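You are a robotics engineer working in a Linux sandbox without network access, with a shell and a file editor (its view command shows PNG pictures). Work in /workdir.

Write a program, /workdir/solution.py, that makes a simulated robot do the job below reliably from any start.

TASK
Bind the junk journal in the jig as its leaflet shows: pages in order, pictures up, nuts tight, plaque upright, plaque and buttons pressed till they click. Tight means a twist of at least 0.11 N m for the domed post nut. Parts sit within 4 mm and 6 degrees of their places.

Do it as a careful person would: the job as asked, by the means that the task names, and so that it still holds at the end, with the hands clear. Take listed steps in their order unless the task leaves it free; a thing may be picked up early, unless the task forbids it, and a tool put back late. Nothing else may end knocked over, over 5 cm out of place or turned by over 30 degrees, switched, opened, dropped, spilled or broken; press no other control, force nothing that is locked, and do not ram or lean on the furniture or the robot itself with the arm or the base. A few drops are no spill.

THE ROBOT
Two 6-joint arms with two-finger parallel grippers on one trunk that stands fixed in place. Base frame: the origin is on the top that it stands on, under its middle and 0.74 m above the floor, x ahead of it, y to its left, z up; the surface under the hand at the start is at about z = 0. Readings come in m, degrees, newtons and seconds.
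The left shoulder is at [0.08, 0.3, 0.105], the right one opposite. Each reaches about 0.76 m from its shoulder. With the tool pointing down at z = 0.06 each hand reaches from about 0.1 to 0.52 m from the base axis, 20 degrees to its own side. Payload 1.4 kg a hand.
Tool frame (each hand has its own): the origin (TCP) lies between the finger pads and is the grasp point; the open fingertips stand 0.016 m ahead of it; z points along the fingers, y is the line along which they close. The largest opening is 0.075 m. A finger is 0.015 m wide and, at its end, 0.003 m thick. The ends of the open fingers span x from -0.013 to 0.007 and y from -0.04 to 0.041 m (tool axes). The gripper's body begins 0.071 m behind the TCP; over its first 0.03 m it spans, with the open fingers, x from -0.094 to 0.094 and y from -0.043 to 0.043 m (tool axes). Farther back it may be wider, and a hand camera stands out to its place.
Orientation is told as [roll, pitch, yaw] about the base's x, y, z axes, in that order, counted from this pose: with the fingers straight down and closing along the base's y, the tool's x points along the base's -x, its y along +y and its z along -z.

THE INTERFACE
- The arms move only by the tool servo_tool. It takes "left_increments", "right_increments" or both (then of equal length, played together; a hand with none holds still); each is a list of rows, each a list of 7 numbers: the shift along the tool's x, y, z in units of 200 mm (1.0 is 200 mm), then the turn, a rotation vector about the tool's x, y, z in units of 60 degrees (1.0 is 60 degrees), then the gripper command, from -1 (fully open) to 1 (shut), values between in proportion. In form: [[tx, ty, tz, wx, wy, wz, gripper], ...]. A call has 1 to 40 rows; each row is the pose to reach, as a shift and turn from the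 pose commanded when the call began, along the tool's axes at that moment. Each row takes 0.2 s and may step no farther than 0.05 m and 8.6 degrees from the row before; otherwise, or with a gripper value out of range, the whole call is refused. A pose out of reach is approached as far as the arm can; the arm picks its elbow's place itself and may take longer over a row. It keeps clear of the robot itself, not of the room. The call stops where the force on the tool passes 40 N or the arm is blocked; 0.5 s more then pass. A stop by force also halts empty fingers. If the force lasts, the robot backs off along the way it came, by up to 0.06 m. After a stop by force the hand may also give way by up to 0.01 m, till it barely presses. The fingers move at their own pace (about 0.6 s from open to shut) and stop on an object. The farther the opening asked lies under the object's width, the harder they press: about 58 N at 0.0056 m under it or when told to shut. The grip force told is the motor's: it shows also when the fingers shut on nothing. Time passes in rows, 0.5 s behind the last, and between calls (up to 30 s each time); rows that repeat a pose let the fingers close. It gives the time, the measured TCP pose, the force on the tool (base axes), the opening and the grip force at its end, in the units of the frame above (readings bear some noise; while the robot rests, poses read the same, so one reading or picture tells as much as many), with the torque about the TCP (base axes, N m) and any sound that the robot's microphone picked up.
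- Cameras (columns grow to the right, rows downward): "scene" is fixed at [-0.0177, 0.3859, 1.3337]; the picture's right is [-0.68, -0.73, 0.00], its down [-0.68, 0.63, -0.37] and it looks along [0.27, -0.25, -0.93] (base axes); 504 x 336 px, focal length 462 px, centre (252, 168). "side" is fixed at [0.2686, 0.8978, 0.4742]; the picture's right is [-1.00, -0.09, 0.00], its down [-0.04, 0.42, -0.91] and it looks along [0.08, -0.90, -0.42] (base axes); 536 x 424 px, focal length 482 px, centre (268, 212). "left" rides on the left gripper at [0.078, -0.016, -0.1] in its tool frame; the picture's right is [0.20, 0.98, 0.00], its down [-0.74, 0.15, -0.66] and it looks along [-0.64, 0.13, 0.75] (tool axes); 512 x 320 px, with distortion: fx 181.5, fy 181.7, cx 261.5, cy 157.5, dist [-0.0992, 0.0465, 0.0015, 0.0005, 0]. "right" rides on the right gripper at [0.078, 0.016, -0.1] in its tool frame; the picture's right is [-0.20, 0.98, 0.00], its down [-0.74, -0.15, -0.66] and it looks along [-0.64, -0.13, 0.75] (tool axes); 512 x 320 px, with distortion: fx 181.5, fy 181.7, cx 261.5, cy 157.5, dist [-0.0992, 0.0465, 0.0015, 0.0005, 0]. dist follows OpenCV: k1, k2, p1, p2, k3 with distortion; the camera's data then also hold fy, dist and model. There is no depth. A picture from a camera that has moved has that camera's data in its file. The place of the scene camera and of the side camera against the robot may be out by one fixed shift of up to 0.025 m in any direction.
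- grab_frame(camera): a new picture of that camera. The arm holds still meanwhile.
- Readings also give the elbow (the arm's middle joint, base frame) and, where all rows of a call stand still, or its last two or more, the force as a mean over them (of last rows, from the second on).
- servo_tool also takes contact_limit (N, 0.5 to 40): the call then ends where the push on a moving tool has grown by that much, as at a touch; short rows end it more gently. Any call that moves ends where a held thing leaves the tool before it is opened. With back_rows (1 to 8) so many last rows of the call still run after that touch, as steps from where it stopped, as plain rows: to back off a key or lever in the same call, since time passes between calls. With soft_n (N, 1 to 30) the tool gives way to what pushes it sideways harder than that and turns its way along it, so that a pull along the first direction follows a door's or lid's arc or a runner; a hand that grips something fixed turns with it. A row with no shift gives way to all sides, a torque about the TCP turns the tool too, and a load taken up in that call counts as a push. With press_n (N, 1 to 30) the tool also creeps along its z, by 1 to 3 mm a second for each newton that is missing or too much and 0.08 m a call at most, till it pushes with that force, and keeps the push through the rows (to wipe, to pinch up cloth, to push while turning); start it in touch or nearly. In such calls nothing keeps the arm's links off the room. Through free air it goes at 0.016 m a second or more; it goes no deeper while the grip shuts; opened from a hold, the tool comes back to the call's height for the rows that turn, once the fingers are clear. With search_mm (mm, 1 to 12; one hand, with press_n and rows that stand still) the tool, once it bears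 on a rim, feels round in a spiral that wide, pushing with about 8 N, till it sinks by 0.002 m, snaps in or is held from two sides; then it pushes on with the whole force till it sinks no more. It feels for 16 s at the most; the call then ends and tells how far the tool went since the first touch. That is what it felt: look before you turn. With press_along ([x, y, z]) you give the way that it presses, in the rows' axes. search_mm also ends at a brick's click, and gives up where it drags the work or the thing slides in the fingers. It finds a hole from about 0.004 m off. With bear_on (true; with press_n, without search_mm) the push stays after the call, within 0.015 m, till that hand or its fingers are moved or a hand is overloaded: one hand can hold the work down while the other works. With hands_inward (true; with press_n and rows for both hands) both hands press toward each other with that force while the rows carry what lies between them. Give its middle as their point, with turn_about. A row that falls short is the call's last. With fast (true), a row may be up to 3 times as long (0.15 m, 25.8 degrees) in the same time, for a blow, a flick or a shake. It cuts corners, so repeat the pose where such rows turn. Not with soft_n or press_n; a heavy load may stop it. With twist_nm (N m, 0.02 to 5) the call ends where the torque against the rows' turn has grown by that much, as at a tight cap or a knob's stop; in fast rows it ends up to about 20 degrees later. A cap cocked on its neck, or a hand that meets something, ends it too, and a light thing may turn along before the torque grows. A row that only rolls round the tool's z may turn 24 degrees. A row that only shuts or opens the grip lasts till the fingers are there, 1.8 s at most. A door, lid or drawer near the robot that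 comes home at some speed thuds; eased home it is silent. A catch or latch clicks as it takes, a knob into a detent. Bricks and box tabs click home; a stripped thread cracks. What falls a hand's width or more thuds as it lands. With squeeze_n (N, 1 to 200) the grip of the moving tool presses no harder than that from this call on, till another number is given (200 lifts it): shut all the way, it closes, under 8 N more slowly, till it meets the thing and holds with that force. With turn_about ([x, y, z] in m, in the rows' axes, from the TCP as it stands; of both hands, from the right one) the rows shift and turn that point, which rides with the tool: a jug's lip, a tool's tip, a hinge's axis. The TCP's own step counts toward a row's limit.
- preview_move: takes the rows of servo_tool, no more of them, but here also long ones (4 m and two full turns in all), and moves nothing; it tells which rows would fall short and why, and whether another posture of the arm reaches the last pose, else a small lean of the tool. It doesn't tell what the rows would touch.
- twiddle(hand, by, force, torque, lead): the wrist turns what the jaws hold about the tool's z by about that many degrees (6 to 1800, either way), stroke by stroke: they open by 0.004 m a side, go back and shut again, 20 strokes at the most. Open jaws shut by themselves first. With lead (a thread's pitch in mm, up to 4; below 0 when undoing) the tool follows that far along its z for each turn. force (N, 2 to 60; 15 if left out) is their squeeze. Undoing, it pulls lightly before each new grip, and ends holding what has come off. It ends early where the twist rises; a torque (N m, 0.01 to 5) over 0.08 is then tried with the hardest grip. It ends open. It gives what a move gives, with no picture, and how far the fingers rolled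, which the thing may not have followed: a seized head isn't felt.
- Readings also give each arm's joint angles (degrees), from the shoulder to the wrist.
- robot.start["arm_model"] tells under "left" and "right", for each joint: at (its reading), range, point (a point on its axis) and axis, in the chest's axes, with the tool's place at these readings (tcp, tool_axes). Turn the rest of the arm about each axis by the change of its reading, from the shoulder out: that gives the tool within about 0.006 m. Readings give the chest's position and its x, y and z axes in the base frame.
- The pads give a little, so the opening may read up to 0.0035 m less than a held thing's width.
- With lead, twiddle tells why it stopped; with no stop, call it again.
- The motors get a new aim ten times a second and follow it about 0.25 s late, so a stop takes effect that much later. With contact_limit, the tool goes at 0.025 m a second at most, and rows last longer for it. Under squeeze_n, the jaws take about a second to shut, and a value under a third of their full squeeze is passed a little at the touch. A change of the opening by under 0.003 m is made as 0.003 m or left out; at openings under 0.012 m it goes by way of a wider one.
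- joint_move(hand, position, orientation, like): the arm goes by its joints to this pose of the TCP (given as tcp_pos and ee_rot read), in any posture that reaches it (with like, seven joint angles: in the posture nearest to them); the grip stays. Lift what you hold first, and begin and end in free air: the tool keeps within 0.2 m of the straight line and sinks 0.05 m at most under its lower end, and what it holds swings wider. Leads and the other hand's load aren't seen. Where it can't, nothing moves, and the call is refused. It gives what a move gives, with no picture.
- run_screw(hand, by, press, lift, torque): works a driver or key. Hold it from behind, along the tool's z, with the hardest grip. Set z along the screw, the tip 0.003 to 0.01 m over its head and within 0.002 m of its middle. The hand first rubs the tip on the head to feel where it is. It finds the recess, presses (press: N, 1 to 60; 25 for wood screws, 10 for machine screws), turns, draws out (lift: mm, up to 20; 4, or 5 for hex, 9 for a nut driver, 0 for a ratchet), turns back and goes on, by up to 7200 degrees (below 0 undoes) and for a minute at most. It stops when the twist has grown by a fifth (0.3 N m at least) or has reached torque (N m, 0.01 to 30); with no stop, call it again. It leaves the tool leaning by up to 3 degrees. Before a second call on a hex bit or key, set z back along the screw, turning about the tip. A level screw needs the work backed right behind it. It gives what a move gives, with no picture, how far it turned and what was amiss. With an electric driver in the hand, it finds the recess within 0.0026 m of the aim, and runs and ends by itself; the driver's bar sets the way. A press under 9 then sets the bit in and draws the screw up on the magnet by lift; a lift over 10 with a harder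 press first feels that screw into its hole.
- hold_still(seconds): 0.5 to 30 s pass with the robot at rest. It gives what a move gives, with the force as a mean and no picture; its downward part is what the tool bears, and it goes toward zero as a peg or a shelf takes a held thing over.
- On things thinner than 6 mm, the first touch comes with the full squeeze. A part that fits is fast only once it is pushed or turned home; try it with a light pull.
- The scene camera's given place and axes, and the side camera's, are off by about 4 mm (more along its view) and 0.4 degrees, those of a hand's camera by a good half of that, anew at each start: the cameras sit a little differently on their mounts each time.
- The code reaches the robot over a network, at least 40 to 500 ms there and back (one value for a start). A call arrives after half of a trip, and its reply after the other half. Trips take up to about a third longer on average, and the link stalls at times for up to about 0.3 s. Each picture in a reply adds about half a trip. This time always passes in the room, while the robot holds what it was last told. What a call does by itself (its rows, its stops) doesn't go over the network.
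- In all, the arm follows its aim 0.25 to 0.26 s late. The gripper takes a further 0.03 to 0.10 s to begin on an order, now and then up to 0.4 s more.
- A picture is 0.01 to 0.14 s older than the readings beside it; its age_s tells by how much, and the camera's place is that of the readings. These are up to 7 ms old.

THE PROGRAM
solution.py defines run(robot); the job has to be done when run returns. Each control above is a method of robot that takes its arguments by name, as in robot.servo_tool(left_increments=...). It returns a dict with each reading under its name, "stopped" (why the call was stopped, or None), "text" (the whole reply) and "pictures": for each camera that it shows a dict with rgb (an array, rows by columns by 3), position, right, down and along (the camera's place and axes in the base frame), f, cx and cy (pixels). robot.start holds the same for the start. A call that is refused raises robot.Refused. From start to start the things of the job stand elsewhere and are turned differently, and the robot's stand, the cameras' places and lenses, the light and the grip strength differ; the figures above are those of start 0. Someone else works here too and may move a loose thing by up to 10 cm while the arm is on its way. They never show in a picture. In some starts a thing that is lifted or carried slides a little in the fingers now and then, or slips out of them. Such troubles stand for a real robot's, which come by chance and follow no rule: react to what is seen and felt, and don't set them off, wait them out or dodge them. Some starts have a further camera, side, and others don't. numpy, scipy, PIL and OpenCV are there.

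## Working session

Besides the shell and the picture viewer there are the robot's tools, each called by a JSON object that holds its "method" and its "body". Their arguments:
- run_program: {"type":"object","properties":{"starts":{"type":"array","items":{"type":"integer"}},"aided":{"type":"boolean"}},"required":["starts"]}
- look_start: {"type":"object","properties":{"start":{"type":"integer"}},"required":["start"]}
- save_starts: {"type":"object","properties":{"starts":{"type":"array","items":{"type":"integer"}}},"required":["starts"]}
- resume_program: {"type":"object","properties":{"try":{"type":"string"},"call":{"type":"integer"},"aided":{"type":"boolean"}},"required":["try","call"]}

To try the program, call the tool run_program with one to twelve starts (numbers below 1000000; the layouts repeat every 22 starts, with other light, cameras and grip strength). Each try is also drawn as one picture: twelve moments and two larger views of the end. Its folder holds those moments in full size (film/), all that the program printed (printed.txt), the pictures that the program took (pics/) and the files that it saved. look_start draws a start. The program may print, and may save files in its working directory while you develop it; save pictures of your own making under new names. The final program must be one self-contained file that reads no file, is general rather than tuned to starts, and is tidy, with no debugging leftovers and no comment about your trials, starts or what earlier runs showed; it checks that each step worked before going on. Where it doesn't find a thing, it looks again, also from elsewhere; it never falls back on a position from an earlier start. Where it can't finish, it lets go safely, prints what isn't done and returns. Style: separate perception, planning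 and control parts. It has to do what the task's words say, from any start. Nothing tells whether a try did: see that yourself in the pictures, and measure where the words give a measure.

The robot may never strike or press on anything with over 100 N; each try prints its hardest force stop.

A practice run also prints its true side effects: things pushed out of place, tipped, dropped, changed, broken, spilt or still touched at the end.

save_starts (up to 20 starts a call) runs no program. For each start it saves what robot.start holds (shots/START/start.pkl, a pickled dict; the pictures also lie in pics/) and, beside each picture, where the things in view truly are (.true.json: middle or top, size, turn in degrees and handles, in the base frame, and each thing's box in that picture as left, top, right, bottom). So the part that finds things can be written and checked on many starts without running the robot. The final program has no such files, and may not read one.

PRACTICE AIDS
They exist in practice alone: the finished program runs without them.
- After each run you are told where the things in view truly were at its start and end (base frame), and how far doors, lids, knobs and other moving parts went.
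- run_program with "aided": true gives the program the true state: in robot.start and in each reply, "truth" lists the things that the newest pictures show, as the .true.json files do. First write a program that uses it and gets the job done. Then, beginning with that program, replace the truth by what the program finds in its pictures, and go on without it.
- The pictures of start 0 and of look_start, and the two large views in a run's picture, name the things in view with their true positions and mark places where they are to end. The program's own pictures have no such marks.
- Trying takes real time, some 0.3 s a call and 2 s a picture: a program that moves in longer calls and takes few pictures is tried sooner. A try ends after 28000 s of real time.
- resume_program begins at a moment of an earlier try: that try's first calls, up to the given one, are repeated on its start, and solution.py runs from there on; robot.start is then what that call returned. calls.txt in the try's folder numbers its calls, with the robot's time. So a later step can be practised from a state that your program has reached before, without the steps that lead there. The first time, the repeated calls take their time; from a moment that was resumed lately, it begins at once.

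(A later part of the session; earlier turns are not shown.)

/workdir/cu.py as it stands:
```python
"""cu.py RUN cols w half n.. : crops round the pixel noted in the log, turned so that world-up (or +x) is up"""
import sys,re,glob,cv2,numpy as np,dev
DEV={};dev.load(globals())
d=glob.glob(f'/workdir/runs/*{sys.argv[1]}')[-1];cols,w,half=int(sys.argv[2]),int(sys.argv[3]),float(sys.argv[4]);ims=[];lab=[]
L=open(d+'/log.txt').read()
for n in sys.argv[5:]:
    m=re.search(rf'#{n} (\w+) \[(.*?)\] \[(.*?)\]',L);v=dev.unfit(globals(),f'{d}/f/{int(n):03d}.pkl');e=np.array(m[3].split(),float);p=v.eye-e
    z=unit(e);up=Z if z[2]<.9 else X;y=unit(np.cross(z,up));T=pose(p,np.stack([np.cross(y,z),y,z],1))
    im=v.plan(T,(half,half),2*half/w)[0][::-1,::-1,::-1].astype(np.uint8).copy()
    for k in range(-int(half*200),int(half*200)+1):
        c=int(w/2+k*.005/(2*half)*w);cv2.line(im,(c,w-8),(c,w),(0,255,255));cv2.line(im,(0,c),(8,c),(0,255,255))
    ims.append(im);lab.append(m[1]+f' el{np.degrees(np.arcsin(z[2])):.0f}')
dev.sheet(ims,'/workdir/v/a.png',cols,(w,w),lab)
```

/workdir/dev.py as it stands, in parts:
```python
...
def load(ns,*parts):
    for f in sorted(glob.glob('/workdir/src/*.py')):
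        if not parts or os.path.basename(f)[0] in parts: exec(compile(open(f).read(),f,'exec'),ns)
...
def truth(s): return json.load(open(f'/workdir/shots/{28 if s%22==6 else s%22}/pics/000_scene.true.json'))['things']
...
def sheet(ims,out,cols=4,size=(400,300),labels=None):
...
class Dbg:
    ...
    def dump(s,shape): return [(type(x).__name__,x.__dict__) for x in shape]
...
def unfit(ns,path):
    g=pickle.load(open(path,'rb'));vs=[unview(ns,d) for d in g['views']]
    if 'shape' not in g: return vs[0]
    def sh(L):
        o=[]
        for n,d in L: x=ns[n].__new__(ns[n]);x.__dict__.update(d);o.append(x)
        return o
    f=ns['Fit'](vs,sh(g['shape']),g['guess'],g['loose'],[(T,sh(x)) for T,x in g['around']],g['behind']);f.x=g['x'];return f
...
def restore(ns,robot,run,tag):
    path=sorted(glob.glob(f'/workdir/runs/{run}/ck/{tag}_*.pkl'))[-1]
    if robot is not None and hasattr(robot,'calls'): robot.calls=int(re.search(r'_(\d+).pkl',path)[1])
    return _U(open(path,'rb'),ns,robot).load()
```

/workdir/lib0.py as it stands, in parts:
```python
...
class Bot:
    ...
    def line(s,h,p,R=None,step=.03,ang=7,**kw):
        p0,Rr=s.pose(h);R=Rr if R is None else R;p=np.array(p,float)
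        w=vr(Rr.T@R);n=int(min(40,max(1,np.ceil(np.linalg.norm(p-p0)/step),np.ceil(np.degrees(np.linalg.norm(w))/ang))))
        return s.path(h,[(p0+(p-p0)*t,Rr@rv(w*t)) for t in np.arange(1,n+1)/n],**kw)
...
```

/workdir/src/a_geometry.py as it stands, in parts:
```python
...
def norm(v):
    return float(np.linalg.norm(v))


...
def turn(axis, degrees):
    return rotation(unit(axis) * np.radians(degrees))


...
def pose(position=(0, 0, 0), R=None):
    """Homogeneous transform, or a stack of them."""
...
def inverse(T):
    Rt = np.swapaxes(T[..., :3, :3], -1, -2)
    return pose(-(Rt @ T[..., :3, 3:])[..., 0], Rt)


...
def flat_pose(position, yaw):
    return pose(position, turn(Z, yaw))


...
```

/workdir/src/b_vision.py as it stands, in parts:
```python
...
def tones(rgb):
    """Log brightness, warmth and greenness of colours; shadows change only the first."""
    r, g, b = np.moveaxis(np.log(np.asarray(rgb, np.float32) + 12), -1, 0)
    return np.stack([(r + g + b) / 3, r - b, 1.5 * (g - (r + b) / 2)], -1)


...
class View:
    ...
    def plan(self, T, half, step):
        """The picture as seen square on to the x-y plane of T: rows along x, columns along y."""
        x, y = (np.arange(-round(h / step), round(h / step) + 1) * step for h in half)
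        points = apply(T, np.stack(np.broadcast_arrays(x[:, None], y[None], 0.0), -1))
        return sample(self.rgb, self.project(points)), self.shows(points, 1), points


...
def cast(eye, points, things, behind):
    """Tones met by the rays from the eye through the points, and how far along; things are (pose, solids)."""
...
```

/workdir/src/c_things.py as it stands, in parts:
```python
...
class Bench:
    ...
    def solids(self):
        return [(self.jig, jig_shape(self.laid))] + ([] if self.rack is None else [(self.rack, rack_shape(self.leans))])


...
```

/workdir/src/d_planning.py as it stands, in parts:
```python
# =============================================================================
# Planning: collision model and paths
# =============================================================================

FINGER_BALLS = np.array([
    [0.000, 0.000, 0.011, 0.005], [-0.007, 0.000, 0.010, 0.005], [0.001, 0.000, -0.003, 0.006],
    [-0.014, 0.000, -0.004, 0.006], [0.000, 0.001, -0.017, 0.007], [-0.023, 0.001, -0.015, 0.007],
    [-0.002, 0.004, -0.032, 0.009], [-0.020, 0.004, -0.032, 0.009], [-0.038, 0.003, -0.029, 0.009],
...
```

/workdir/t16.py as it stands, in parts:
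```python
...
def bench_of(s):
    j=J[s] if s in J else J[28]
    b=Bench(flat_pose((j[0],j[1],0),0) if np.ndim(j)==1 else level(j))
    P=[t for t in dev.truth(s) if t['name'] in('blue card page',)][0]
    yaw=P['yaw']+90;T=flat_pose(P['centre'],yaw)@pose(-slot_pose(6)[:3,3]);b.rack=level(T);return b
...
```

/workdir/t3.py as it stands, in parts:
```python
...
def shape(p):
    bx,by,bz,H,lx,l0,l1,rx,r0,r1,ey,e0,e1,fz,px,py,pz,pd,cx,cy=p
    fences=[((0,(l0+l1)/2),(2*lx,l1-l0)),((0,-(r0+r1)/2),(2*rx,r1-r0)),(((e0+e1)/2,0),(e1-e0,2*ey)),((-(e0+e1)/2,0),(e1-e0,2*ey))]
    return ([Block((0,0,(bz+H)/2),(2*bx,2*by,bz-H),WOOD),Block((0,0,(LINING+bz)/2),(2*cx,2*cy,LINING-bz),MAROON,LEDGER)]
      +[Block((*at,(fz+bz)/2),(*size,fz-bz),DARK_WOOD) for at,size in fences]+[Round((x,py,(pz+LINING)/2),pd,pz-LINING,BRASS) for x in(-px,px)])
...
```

View /workdir/v/b.png

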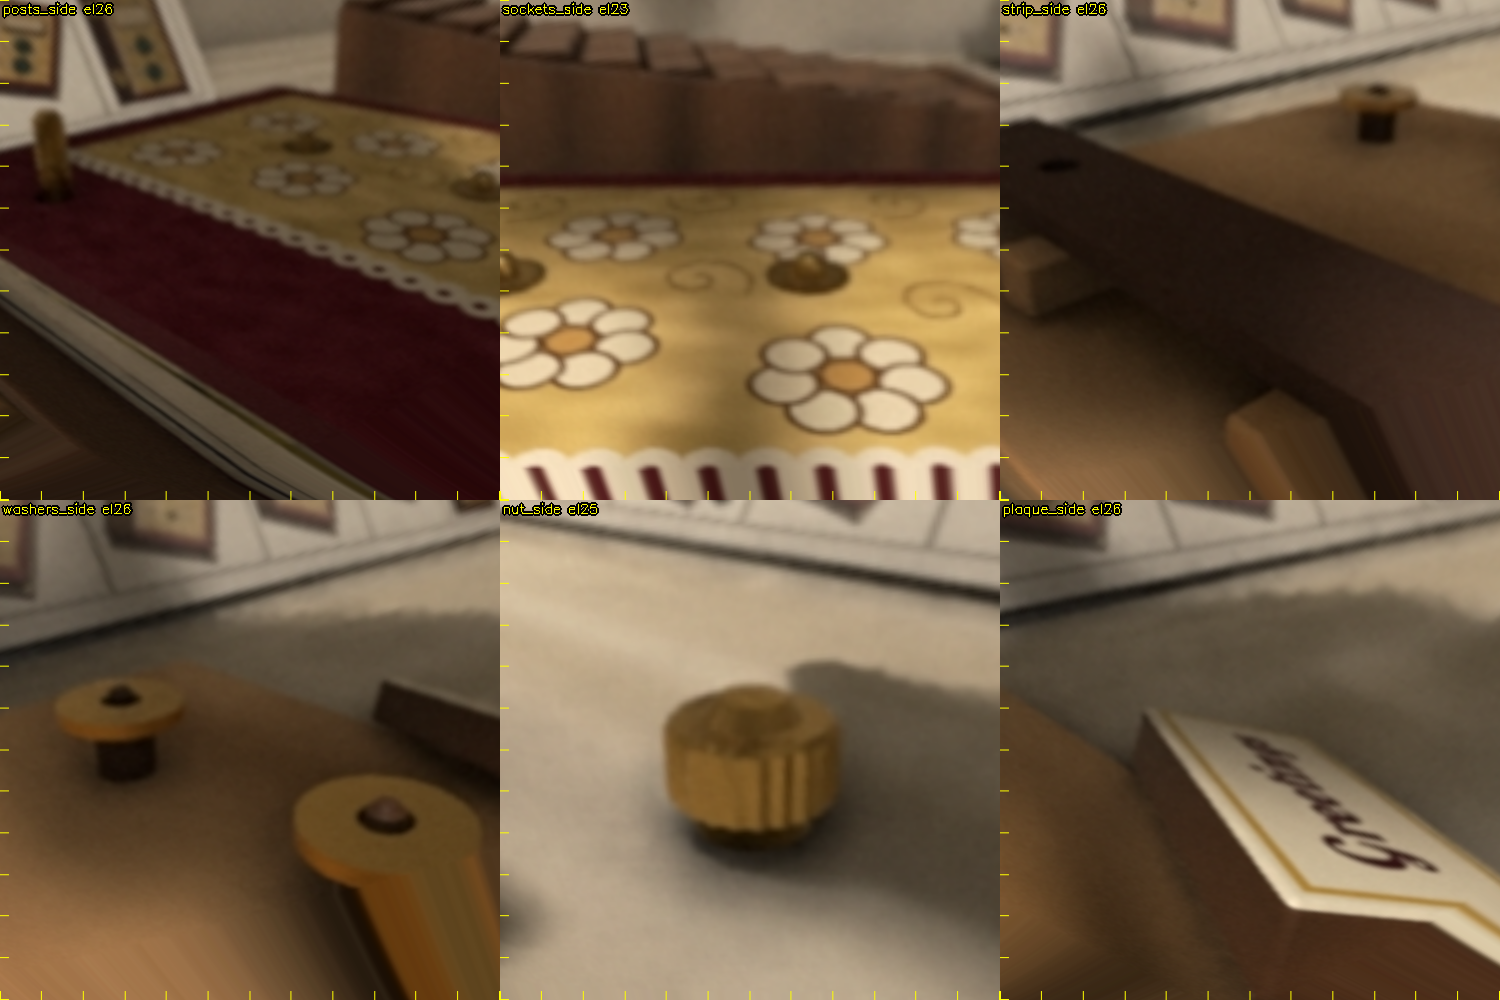

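View /workdir/v/a.png

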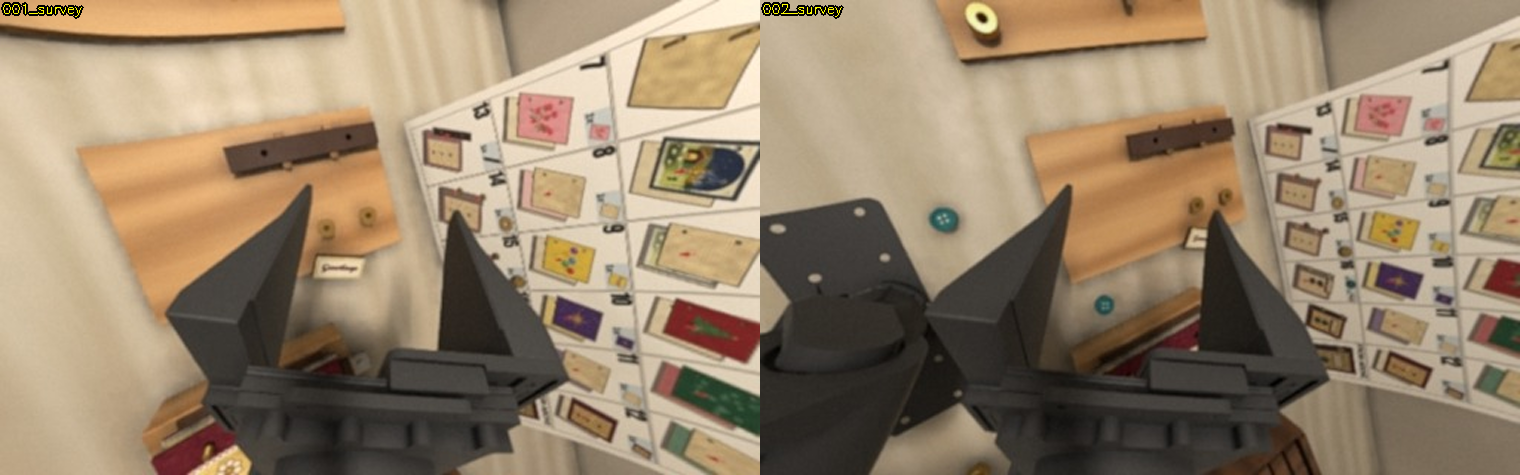

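```bash
cd /workdir; python3 - <<'E'
from t16 import *
import glob,json
seen=set()
for t in dev.truth(0):
    if 'page' not in t['name'] and t['name'] not in seen: seen.add(t['name']);print({k:v for k,v in t.items() if k!='box'})
P={}
for s in range(22):
    for f in glob.glob(f'shots/{28 if s==6 else s}/pics/*.true.json'):
        for t in json.load(open(f))['things']:
            if t['name'] not in seen and 'page' not in t['name']: seen.add(t['name']);print(t)
ims=[]
acc=[]
for s in (33,29,25,35):
    for f in sorted(glob.glob(f'runs/014_start{s}/f/*_cover.jpg'))[-3:]:
        F=dev.unfit(globals(),f.rsplit('_held',1)[0]+'.pkl');im,ok,_=F.views[0].plan(F.T@pose(.002*Z),(.08,.06),.0002);im[~ok]=np.nan;acc.append(im/np.nanmean(im[300:500,200:300])*140)
im=np.nan_to_num(np.nanmedian(acc,0))[::-1,::-1,::-1].clip(0,255).astype(np.uint8).copy()
def ticks(im,step):
    H,W=im.shape[:2]
    for k in range(-20,21):
        c=int(W/2+k*.01/step);cv2.line(im,(c,H-10-10*(k==0)),(c,H),(0,255,255));c=int(H/2+k*.01/step);cv2.line(im,(0,c),(10+10*(k==0),c),(0,255,255))
    return im
ims.append(ticks(im,.0002))
v=dev.unfit(globals(),'runs/015_start33/f/001.pkl')
im=v.plan(pose((.33,.33,.018)),(.16,.12),.0004)[0][::-1,::-1,::-1].clip(0,255).astype(np.uint8).copy();ims.append(ticks(im,.0004))
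dev.sheet(ims,'v/a.png',2,(601,801))
E
```

```text
{'name': 'front cover', 'centre': [0.496, -0.115, 0.117], 'size': [0.102, 0.142, 0.007], 'yaw': -90.0, 'tilt': 84, 'foot_top_z': [0.046, 0.188]}
{'name': 'spine strip', 'centre': [0.41, 0.375, 0.018], 'size': [0.022, 0.142, 0.004], 'yaw': -90.0, 'tilt': 0, 'foot_top_z': [0.016, 0.02]}
{'name': 'brass washer', 'centre': [0.45, 0.295, 0.018], 'size': [0.018, 0.018, 0.002], 'yaw': 90.0, 'tilt': 0, 'foot_top_z': [0.017, 0.019]}
{'name': 'domed post nut', 'centre': [0.438, 0.44, 0.009], 'size': [0.02, 0.019, 0.017], 'yaw': 126.0, 'tilt': 0, 'foot_top_z': [0.0, 0.017]}
{'name': 'snap button', 'centre': [0.284, 0.063, 0.004], 'size': [0.021, 0.021, 0.008], 'yaw': -160.0, 'tilt': 0, 'foot_top_z': [0.0, 0.008]}
```

View /workdir/v/a.png

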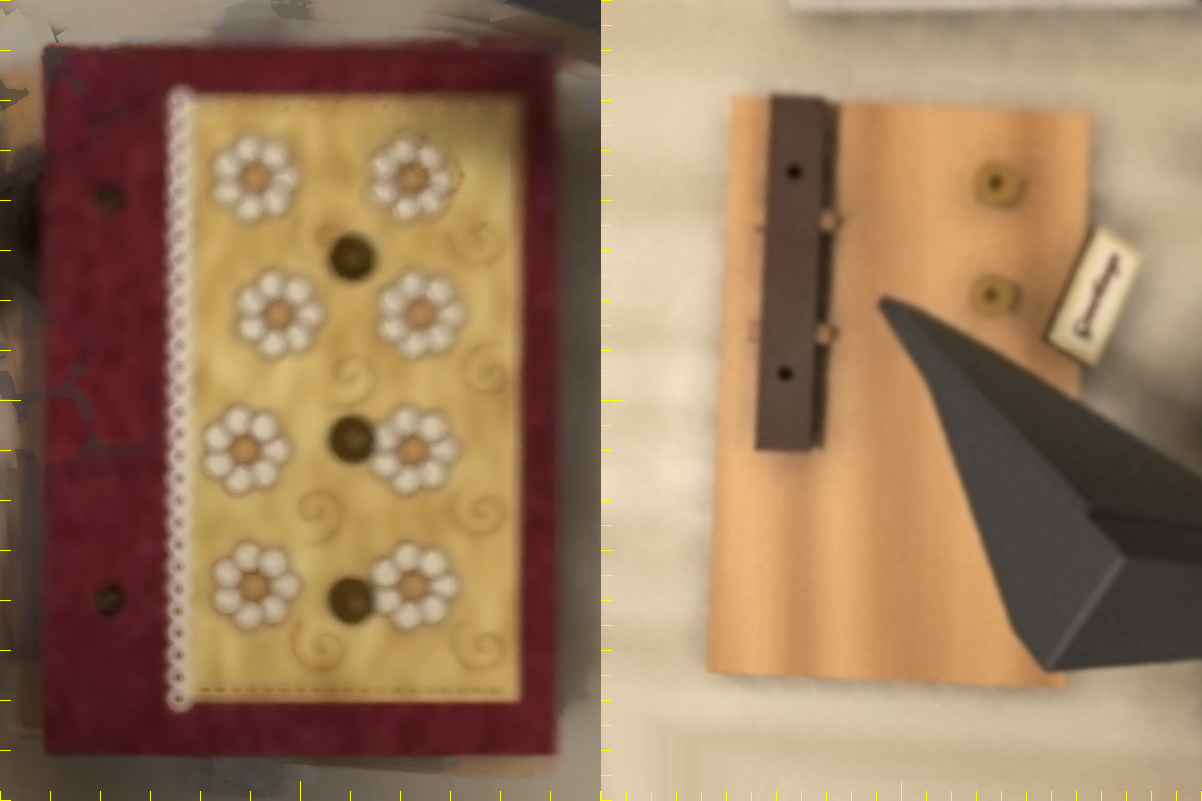

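```bash
cd /workdir
python3 - <<'E'
from t16 import *
import glob,json
for s in range(22):
    b=bench_of(s);o={}
    for f in glob.glob(f'shots/{28 if s==6 else s}/pics/*.true.json'):
        for t in json.load(open(f))['things']:
            if t['name'][-3:] in('nut','ton','rip'): o[tuple(t['centre'])]=t
    print(s,b.jig[:2,3].round(2),*[f"{t['name'][-3:]}({k[0]:.2f},{k[1]:.2f},{k[2]*1e3:.0f})"+(f"T{t['tilt']}" if t['tilt'] else '')+(f"y{t['yaw']+90:.0f}" if t['name'][-1]=='p' else '') for k,t in sorted(o.items(),key=lambda i:i[1]['name'])])
E
```

```text
0 [0.32 0.14] nut(0.44,0.44,9) ton(0.28,0.06,4) rip(0.41,0.38,18)y0
1 [0.22 0.04] nut(0.39,0.13,9) ton(0.09,0.09,4) rip(0.31,0.28,18)y0
2 [0.32 0.15] nut(0.28,0.41,10)T90 ton(0.47,0.10,4) rip(0.41,0.37,18)y0
3 [0.32 0.14] nut(0.46,0.07,9) ton(0.16,0.08,4) rip(0.41,0.34,18)y-9
4 [0.27 0.09] nut(0.37,0.19,9) ton(0.33,0.20,9)T32 rip(0.36,0.33,18)y0
5 [0.32 0.14] nut(0.36,0.24,17) ton(0.35,0.04,4) rip(0.36,0.36,18)y-8
6 [ 0.32 -0.26] nut(0.33,-0.17,9) ton(0.26,-0.41,4) rip(0.42,-0.02,18)y-1
7 [ 0.32 -0.26] nut(0.46,-0.34,9) ton(0.18,-0.29,4) rip(0.40,-0.05,18)y-6
8 [0.32 0.15] nut(0.51,0.32,9) ton(0.22,0.32,4) rip(0.41,0.38,18)y0
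9 [0.32 0.14] nut(0.15,0.16,9) ton(0.17,0.12,4) rip(0.41,0.38,18)y0
10 [0.27 0.1 ] nut(0.44,0.39,9) ton(0.16,0.30,4) rip(0.37,0.29,18)y-5
11 [0.27 0.14] nut(0.38,0.06,9) ton(0.13,0.37,4) rip(0.38,0.38,18)y-2
12 [0.27 0.09] nut(0.45,0.22,9) ton(0.39,0.12,4) rip(0.31,0.36,18)y-9
13 [0.32 0.04] nut(0.47,0.06,9) ton(0.42,0.25,12) rip(0.35,0.29,18)y13
14 [ 0.32 -0.16] nut(0.13,-0.21,9) ton(0.46,-0.13,4) rip(0.26,0.09,18)y34
15 [ 0.32 -0.26] nut(0.19,-0.06,9) ton(0.11,-0.02,4) rip(0.42,-0.06,18)y-10
16 [0.32 0.04] nut(0.31,0.20,17) ton(0.21,0.03,4) rip(0.41,0.28,18)y0
17 [0.32 0.14] nut(0.19,0.32,10)T90 ton(0.19,0.10,4) rip(0.36,0.35,18)y-1
18 [0.32 0.14] nut(0.42,0.05,9) ton(0.41,0.00,4) rip(0.38,0.34,18)y-3
19 [0.32 0.04] nut(0.47,0.02,9) ton(0.16,0.06,4) rip(0.44,0.24,18)y-1
20 [0.27 0.09] nut(0.20,-0.02,9) ton(0.35,0.38,4) rip(0.35,0.30,18)y-6
21 [0.32 0.15] nut(0.23,0.22,9) ton(0.47,0.32,4) rip(0.34,0.41,18)y3
```

```bash
cd /workdir; python3 - <<'E'
from t16 import *
import glob
# plaque template from the pictures in which it is seen: manual seed, then ECC-free brute alignment
v=dev.unfit(globals(),'runs/015_start33/f/001.pkl')
fs=[f for s in (33,29,25,35,24,26,0,36) for f in sorted(glob.glob(f'runs/014_start{s}/f/*_cal.jpg'))]
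T0=flat_pose((.33+(400-296)*.0004,.33-(1094-901)*.0004,.018),-25-90+180)
def g(v,T,half,step): 
    im,ok,_=v.plan(T,half,step);return im,ok
tpl=tones(g(v,T0,(.013,.025),.001)[0])[...,0]
out=[]
for f in fs:
    F=dev.unfit(globals(),f[:-8]+'.pkl');w=F.views[0];w.T=F.guess@inverse(F.T)@w.T
    C=pose((.3,F.guess[1,3]+.1,.009));im,ok,P=w.plan(C,(.25,.3),.001);L=tones(im)[...,0];L[~ok]=0
    best=(0,)
    for a in range(0,360,8):
        Mx=cv2.getRotationMatrix2D((25,13),a,1);Mx[:,2]+=[5,17];t=cv2.warpAffine(tpl,Mx,(61,61));m=cv2.warpAffine(np.ones_like(tpl),Mx,(61,61))>.99
        t=np.where(m,t-t[m].mean(),0).astype(np.float32);t/=np.linalg.norm(t);m=m.astype(np.float32)
        n=cv2.filter2D(L,-1,t);s1=cv2.filter2D(L,-1,m);s2=cv2.filter2D(L*L,-1,m);r=n/np.sqrt(np.maximum(s2-s1**2/m.sum(),0)+.003*m.sum())
        k=np.unravel_index(r.argmax(),r.shape)
        if r[k]>best[0]: best=(r[k],P[k],a)
    if best[0]>.6: out.append((np.linalg.norm(best[1]-w.eye),best,w,f))
out.sort(key=lambda o:o[0])
ims=[g(w,flat_pose(b[1],b[2]),(.02,.032),.00025)[0][::-1,::-1,::-1].astype(np.uint8) for d,b,w,f in out[:15]]
dev.sheet(ims,'v/a.png',5,(257,161),[f'{f[14:16]} {d:.2f} {b[0]:.2f}' for d,b,w,f in out[:15]])
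pickle.dump([(f,b) for d,b,w,f in out],open('/tmp/pl.pkl','wb'));print(len(out),len(fs))
E
```

```text
112 112
```

View /workdir/v/a.png

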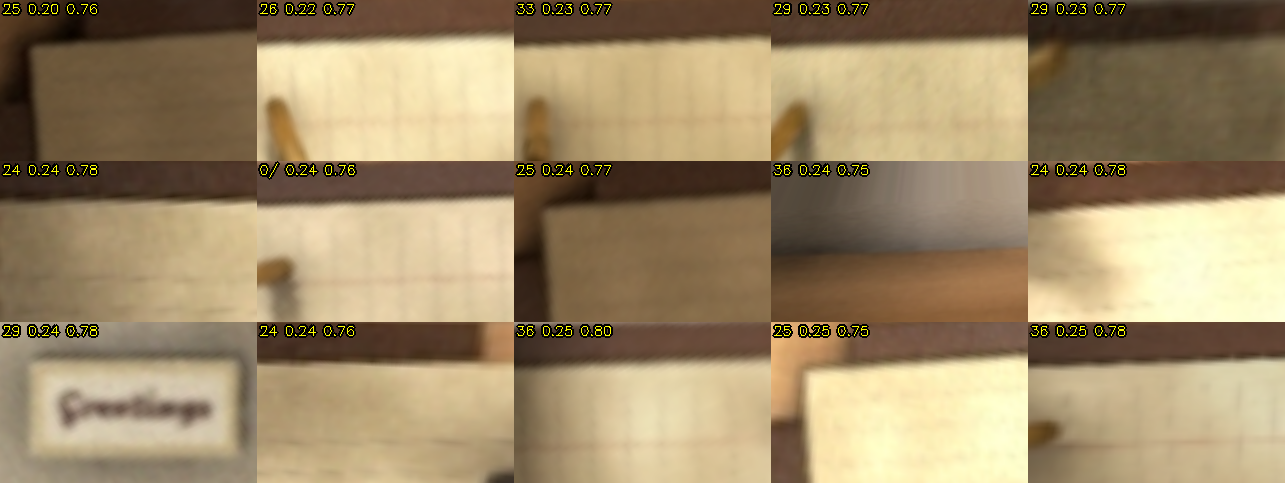

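```bash
cd /workdir; cat > t18.py <<'E'
from t16 import *
import glob
from scipy.optimize import minimize
def load(f):
    F=dev.unfit(globals(),f[:-8]+'.pkl');w=F.views[0];w.T=F.guess@inverse(F.T)@w.T;return w,F.guess
f,b=pickle.load(open('/tmp/pl.pkl','rb'))[10];w,_=load(f)
T0=flat_pose(b[1],b[2])@pose((-.0022,-.0015,0))@pose(R=turn(Z,-.5))
H=(.009,.023)
def pl(w,T,half=H,step=.001): return tones(w.plan(T,half,step)[0])[...,0]
tpl=pl(w,T0)
fs=[f for s in (33,29,25,35,24,26,0,36) for f in sorted(glob.glob(f'runs/014_start{s}/f/*_cal.jpg'))]
out=[];rest=[]
def ncc(a,b): a=a-a.mean();b=b-b.mean();return (a*b).sum()/np.sqrt((a*a).sum()*(b*b).sum())
for f in fs:
    w,J=load(f);C=pose((.3,J[1,3]+.1,.009));im,ok,P=w.plan(C,(.25,.3),.001);L=tones(im)[...,0];L[~ok]=0;best=(0,)
    for a in range(0,360,8):
        Mx=cv2.getRotationMatrix2D((23,9),a,1);Mx[:,2]+=[7,21];t=cv2.warpAffine(tpl,Mx,(61,61));m=cv2.warpAffine(np.ones_like(tpl),Mx,(61,61))>.99
        t=np.where(m,t-t[m].mean(),0).astype(np.float32);t/=np.linalg.norm(t);m=m.astype(np.float32)
        n=cv2.filter2D(L,-1,t);s1=cv2.filter2D(L,-1,m);s2=cv2.filter2D(L*L,-1,m);r=n/np.sqrt(np.maximum(s2-s1**2/m.sum(),0)+.001*m.sum())
        k=np.unravel_index(r.argmax(),r.shape)
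        if r[k]>best[0]: best=(r[k],P[k],a)
    T=flat_pose(best[1],best[2])
    mk=lambda x:T@flat_pose((x[0]*1e-3,x[1]*1e-3,x[3]*3e-3),x[2]*2)
    r=minimize(lambda x:-ncc(pl(w,mk(x)),tpl),np.zeros(4),method='Nelder-Mead',options=dict(initial_simplex=np.vstack([np.zeros(4),np.eye(4)]),xatol=.05,fatol=1e-3))
    (out if -r.fun>.85 else rest).append((np.linalg.norm(best[1]-w.eye),-r.fun,mk(r.x),w,f))
out.sort(key=lambda o:o[0]);print(len(out),np.round(sorted(o[1] for o in out),2),np.round(sorted(o[1] for o in rest)[-12:],2))
ims=[o[3].plan(o[2],(.02,.032),.00025)[0] for o in out[:14]];avg=np.mean([i/i[50:110,40:210].mean()*170 for i in ims],0)
dev.sheet([i[::-1,::-1,::-1].clip(0,255).astype(np.uint8) for i in ims+[avg]],'v/a.png',5,(257,161),[f'{o[4][14:16]} {o[0]:.2f} {o[1]:.2f} z{o[2][2,3]*1e3:.0f}' for o in out[:14]]+['avg'])
pickle.dump(avg,open('plaque_avg.pkl','wb'))
E
python3 t18.py
```

```text
36 [0.86 0.86 0.88 0.89 0.89 0.9  0.9  0.92 0.92 0.92 0.92 0.93 0.93 0.93 0.93 0.93 0.93 0.94 0.95 0.95 0.95 0.96 0.96 0.96 0.96 0.96 0.96 0.96 0.96 0.97 0.97 0.98 0.98
 0.98 0.99 1.  ] [0.84 0.84 0.84 0.84 0.84 0.84 0.84 0.84 0.85 0.85 0.85 0.85]
```

View /workdir/v/a.png

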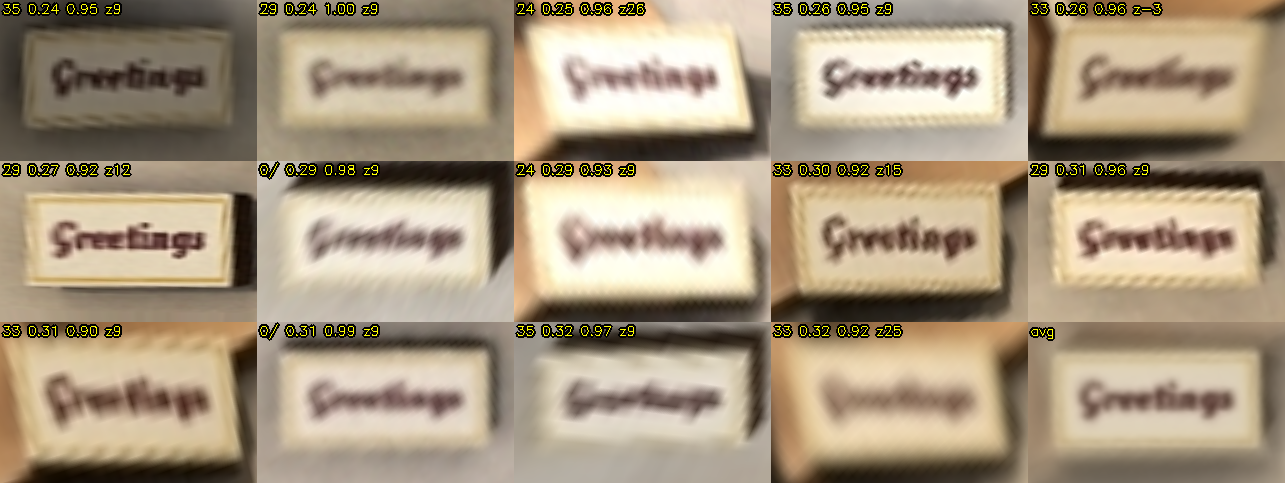

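```bash
cd /workdir; cat > t19.py <<'E'
from t16 import *
import glob
def load(f):
    F=dev.unfit(globals(),f[:-8]+'.pkl');w=F.views[0];w.T=F.guess@inverse(F.T)@w.T;return w,F.guess
ims=[];lab=[]
for s,k in ((33,0),(29,0),(25,1),(35,7),(24,0),(26,8)):
    w,J=load(sorted(glob.glob(f'runs/014_start{s}/f/*_cal.jpg'))[k])
    im,ok,P=w.plan(pose((.3,J[1,3]+.08,.009)),(.25,.27),.0015);t=tones(cv2.GaussianBlur(im,(0,0),1.5))
    tb=np.median(t[ok&(np.abs(t[...,1]-np.percentile(t[ok][:,1],35))<.05)],0);t=t-tb
    a=np.stack([128+t[...,2]*400,128+t[...,2]*400,128+t[...,1]*130],-1);a[~ok]=0
    b=np.clip((t[...,2]-.08*t[...,1])*800,0,255)*(t[...,1]>.3)*ok
    ims+=[im[::-1,::-1,::-1].astype(np.uint8),np.dstack([b*0+255*(t[...,1]<-.45)*ok,b,b])[::-1,::-1].astype(np.uint8)];lab+=[s,str(tb.round(2))]
dev.sheet(ims,'v/a.png',4,(361,335),lab)
E
python3 t19.py
```

```text
(no output)
```

View /workdir/v/a.png

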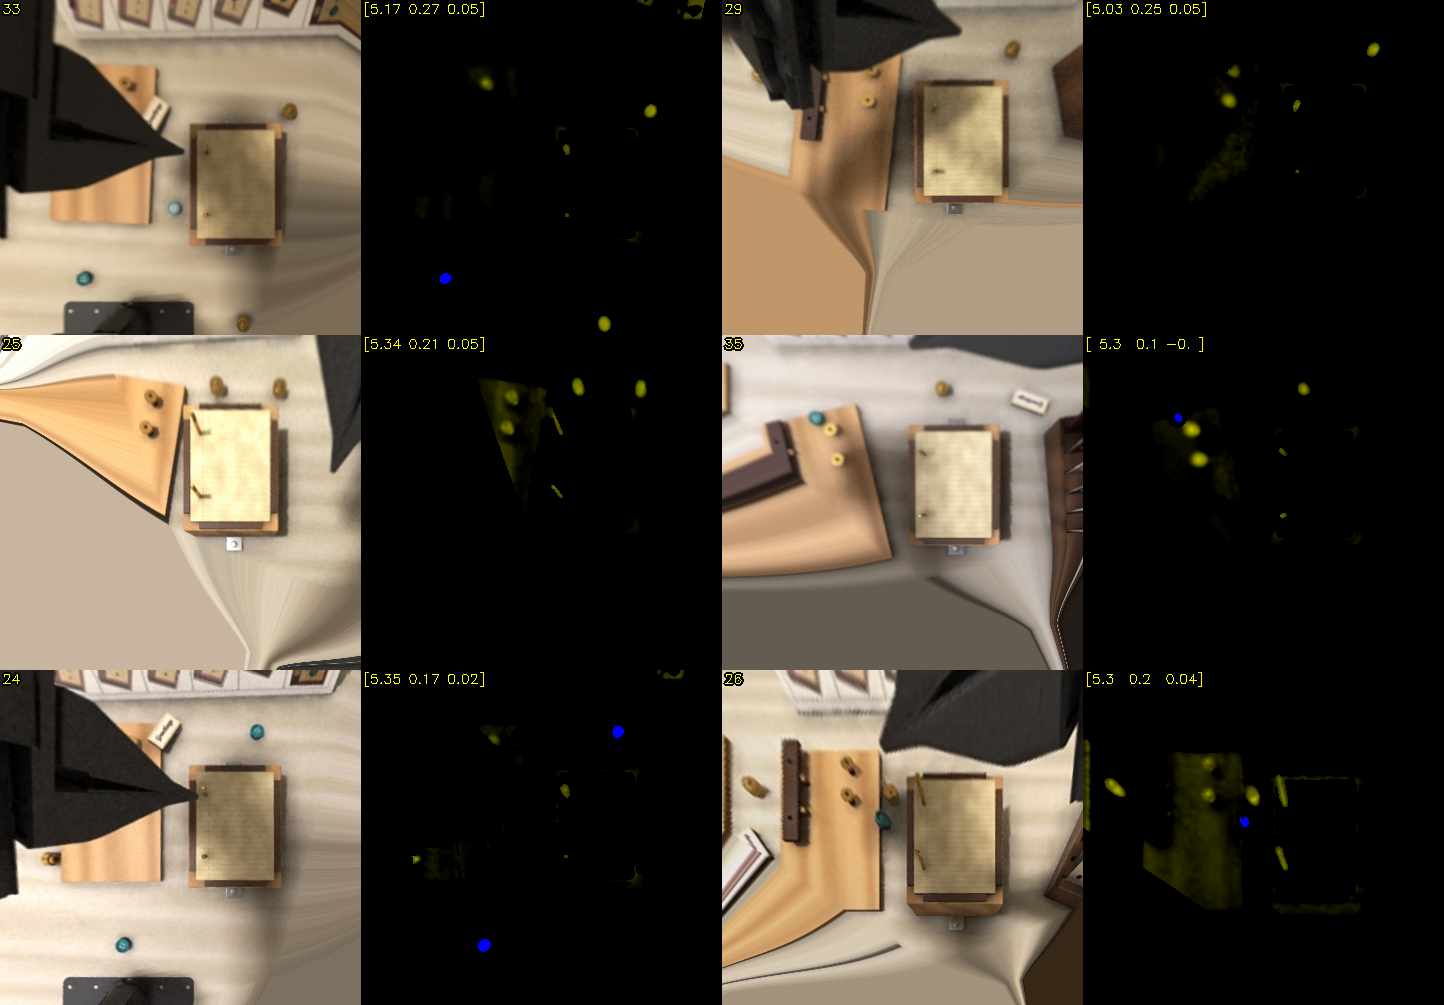

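```bash
cd /workdir; python3 - <<'E'
from t16 import *
avg=pickle.load(open('plaque_avg.pkl','rb'));L=tones(avg)[...,0]
H,W=L.shape;c=(H//2,W//2)
rows=[];A=L[c[0]-32:c[0]+33:4,c[1]-92:c[1]+93:4]
A=(A.max()-A);A=(A/A.max()*9.49).round().astype(int)[::-1,::-1]
txt='\n'.join(''.join(' 123456789'[v] for v in r).replace(' ','0') for r in A)
open('src/c_things_small.py','w').write('''# =============================================================================
# Perception: the small parts
# =============================================================================

# How dark the plaque's face is, by the millimetre, as it looks when upright.
GREETINGS = np.array([[float(c) for c in row] for row in """
'''+txt+'''
""".split()], np.float32)[::-1, ::-1]


def blobs(measure, valid, points, step, threshold):
    """Places where a measure stands out from its surroundings over the size of a small part."""
    weight = valid.astype(np.float32)
    centre, surround = (cv2.GaussianBlur(measure * weight, (0, 0), s / step) / (cv2.GaussianBlur(weight, (0, 0), s / step) + 0.02)
                        for s in (0.004, 0.016))
    rise = (centre - surround) * valid
    peaks = (rise == ndimage.maximum_filter(rise, int(0.02 / step))) & (rise > threshold)
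    return list(zip(rise[peaks], points[peaks]))


def lettering(light, valid, points, step):
    """Places and yaws at which the brightness looks like the plaque's word, best first."""
    size = int(0.052 / step) | 1
    best, yaws = np.zeros_like(light), np.zeros_like(light)
    for yaw in range(0, 360, 8):
        M = cv2.getRotationMatrix2D(np.array(GREETINGS.shape[::-1]) / 2 - 0.5, yaw, 0.001 / step)
        M[:, 2] += size // 2 + 0.5 - np.array(GREETINGS.shape[::-1]) / 2
        inside = np.float32(cv2.warpAffine(np.ones_like(GREETINGS), M, (size, size)) > 0.99)
        word = -cv2.warpAffine(GREETINGS, M, (size, size))
        word = (word - word[inside > 0].mean()) * inside
        mean, square = (cv2.filter2D(image, -1, inside / inside.sum()) for image in (light, light ** 2))
        score = cv2.filter2D(light, -1, word / norm(word)) / np.sqrt((np.abs(square - mean ** 2) + 0.001) * inside.sum())
        yaws[score > best] = yaw
        best = np.maximum(best, score)
    best *= ndimage.minimum_filter(valid, int(0.016 / step))
    peaks = (best == ndimage.maximum_filter(best, int(0.04 / step))) & (best > 0.6)
    return sorted(zip(best[peaks], points[peaks], yaws[peaks]), key=lambda found: -found[0])


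def spot_parts(view, bench, centre, half, step=0.0015):
    """What looks like brass, like a button or like the plaque on the table round `centre`: kind, strength, pose."""
    image, valid, points = view.plan(pose((*centre[:2], 0.01)), (half, half), step)
    valid &= cast(view.eye, points.reshape(-1, 3), bench.solids(), UNKNOWN)[1].reshape(valid.shape) > 1.01
    valid &= (points[..., 0] < bench.jig[0, 3] + 0.215) & (points[..., 0] > 0.03)
    light, warmth, green = np.moveaxis(tones(image), -1, 0)
    found = [("brass", rise, pose(point)) for rise, point in blobs(green - 0.05 * warmth, valid, points, step, 0.04)]
    found += [("button", rise, pose(point)) for rise, point in blobs(green - warmth, valid, points, step, 0.15)]
    return found + [("plaque", score, flat_pose(point, yaw)) for score, point, yaw in lettering(light, valid, points, step)[:3]]
''')
print(txt)
E
python3 - <<'E'
from t16 import *
import glob,time
for s,k in ((33,0),(29,0),(25,1),(35,7),(24,0),(26,8)):
    f=sorted(glob.glob(f'runs/014_start{s}/f/*_cal.jpg'))[k];F=dev.unfit(globals(),f[:-8]+'.pkl');w=F.views[0];w.T=F.guess@inverse(F.T)@w.T
    b=bench_of(s%22);b.jig=F.guess;t=time.time()
    print(s,[f'{k[:3]}{r:.2f}({T[0,3]:.2f},{T[1,3]:.2f})' for k,r,T in spot_parts(w,b,(.3,b.jig[1,3]+.08),.25)],round(time.time()-t,2))
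E
```

```text
10000000000000000000000000000000000000000000011
10000000000000000000000000000000000000000000011
10000112110000000000000000111000000000000000011
10001234321000000000000111232100000000000000001
10012354432110000000111233343100100111111100001
10013553332222222222222576443222221233222211001
10014642123555555545655797664466643566656531001
10014653235677888789875786676688966888878741001
10013665556655798679864686676788866889878842001
10012478755543576456643565565666654799766631001
10001368633321233223322233333333322477533211001
10001466421110111111110111111111111465211100001
10001243210000000000000000000000001232100000001
10000111100000000000000000000000000111000000001
10000000000000000000000000000000000000000000001
10000000000000000000000000000000000000000000001
11000000000000000000000000000000000000000001111
33 ['bra0.14(0.07,0.13)', 'bra0.22(0.13,0.37)', 'bra0.09(0.24,0.23)', 'bra0.15(0.38,0.06)', 'bra0.11(0.43,0.31)', 'but0.63(0.13,0.37)', 'but0.34(0.24,0.23)', 'but0.22(0.29,0.34)', 'but0.21(0.41,0.33)', 'but0.17(0.43,0.35)', 'pla0.85(0.43,0.26)', 'pla0.85(0.24,0.27)', 'pla0.81(0.27,0.27)'] 1.13
29 ['bra0.14(0.40,-0.12)', 'bra0.08(0.44,-0.13)', 'bra0.14(0.48,-0.34)', 'bra0.04(0.53,-0.00)', 'but0.17(0.30,0.00)', 'but0.23(0.45,-0.06)', 'but0.27(0.47,-0.13)', 'pla0.80(0.36,-0.05)', 'pla0.75(0.32,-0.16)', 'pla0.72(0.26,-0.15)'] 1.19
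25 ['bra0.09(0.41,0.27)', 'bra0.08(0.46,0.26)', 'bra0.13(0.47,0.17)', 'bra0.13(0.47,0.07)', 'but0.16(0.34,0.22)', 'but0.20(0.38,0.22)', 'pla0.77(0.36,0.23)', 'pla0.75(0.53,0.32)', 'pla0.73(0.53,0.27)'] 1.1
35 ['bra0.16(0.36,0.20)', 'bra0.05(0.38,0.31)', 'bra0.15(0.41,0.21)', 'bra0.18(0.43,0.23)', 'bra0.13(0.47,0.05)', 'but0.71(0.43,0.23)', 'pla0.90(0.45,-0.09)', 'pla0.72(0.40,0.28)', 'pla0.72(0.34,0.15)'] 1.08
24 ['bra0.28(0.14,0.30)', 'bra0.15(0.27,0.40)', 'bra0.05(0.32,0.41)', 'bra0.07(0.45,0.29)', 'bra0.30(0.45,0.10)', 'but0.77(0.14,0.30)', 'but0.18(0.28,0.40)', 'but0.19(0.33,0.31)', 'but0.17(0.33,0.29)', 'but0.18(0.35,0.26)', 'but0.20(0.42,0.29)', 'but0.20(0.44,0.30)', 'but0.83(0.46,0.10)', 'pla0.92(0.46,0.24)', 'pla0.81(0.26,0.24)', 'pla0.78(0.30,0.24)'] 1.14
26 ['bra0.05(0.28,0.33)', 'bra0.23(0.32,0.19)', 'bra0.07(0.34,0.30)', 'bra0.14(0.36,0.17)', 'bra0.12(0.36,0.24)', 'bra0.15(0.37,0.38)', 'bra0.06(0.38,0.30)', 'bra0.09(0.41,0.24)', 'but0.16(0.18,0.23)', 'but0.77(0.32,0.19)', 'but0.16(0.38,0.35)', 'pla0.79(0.30,0.37)', 'pla0.78(0.21,0.19)', 'pla0.77(0.25,0.19)'] 1.11
```

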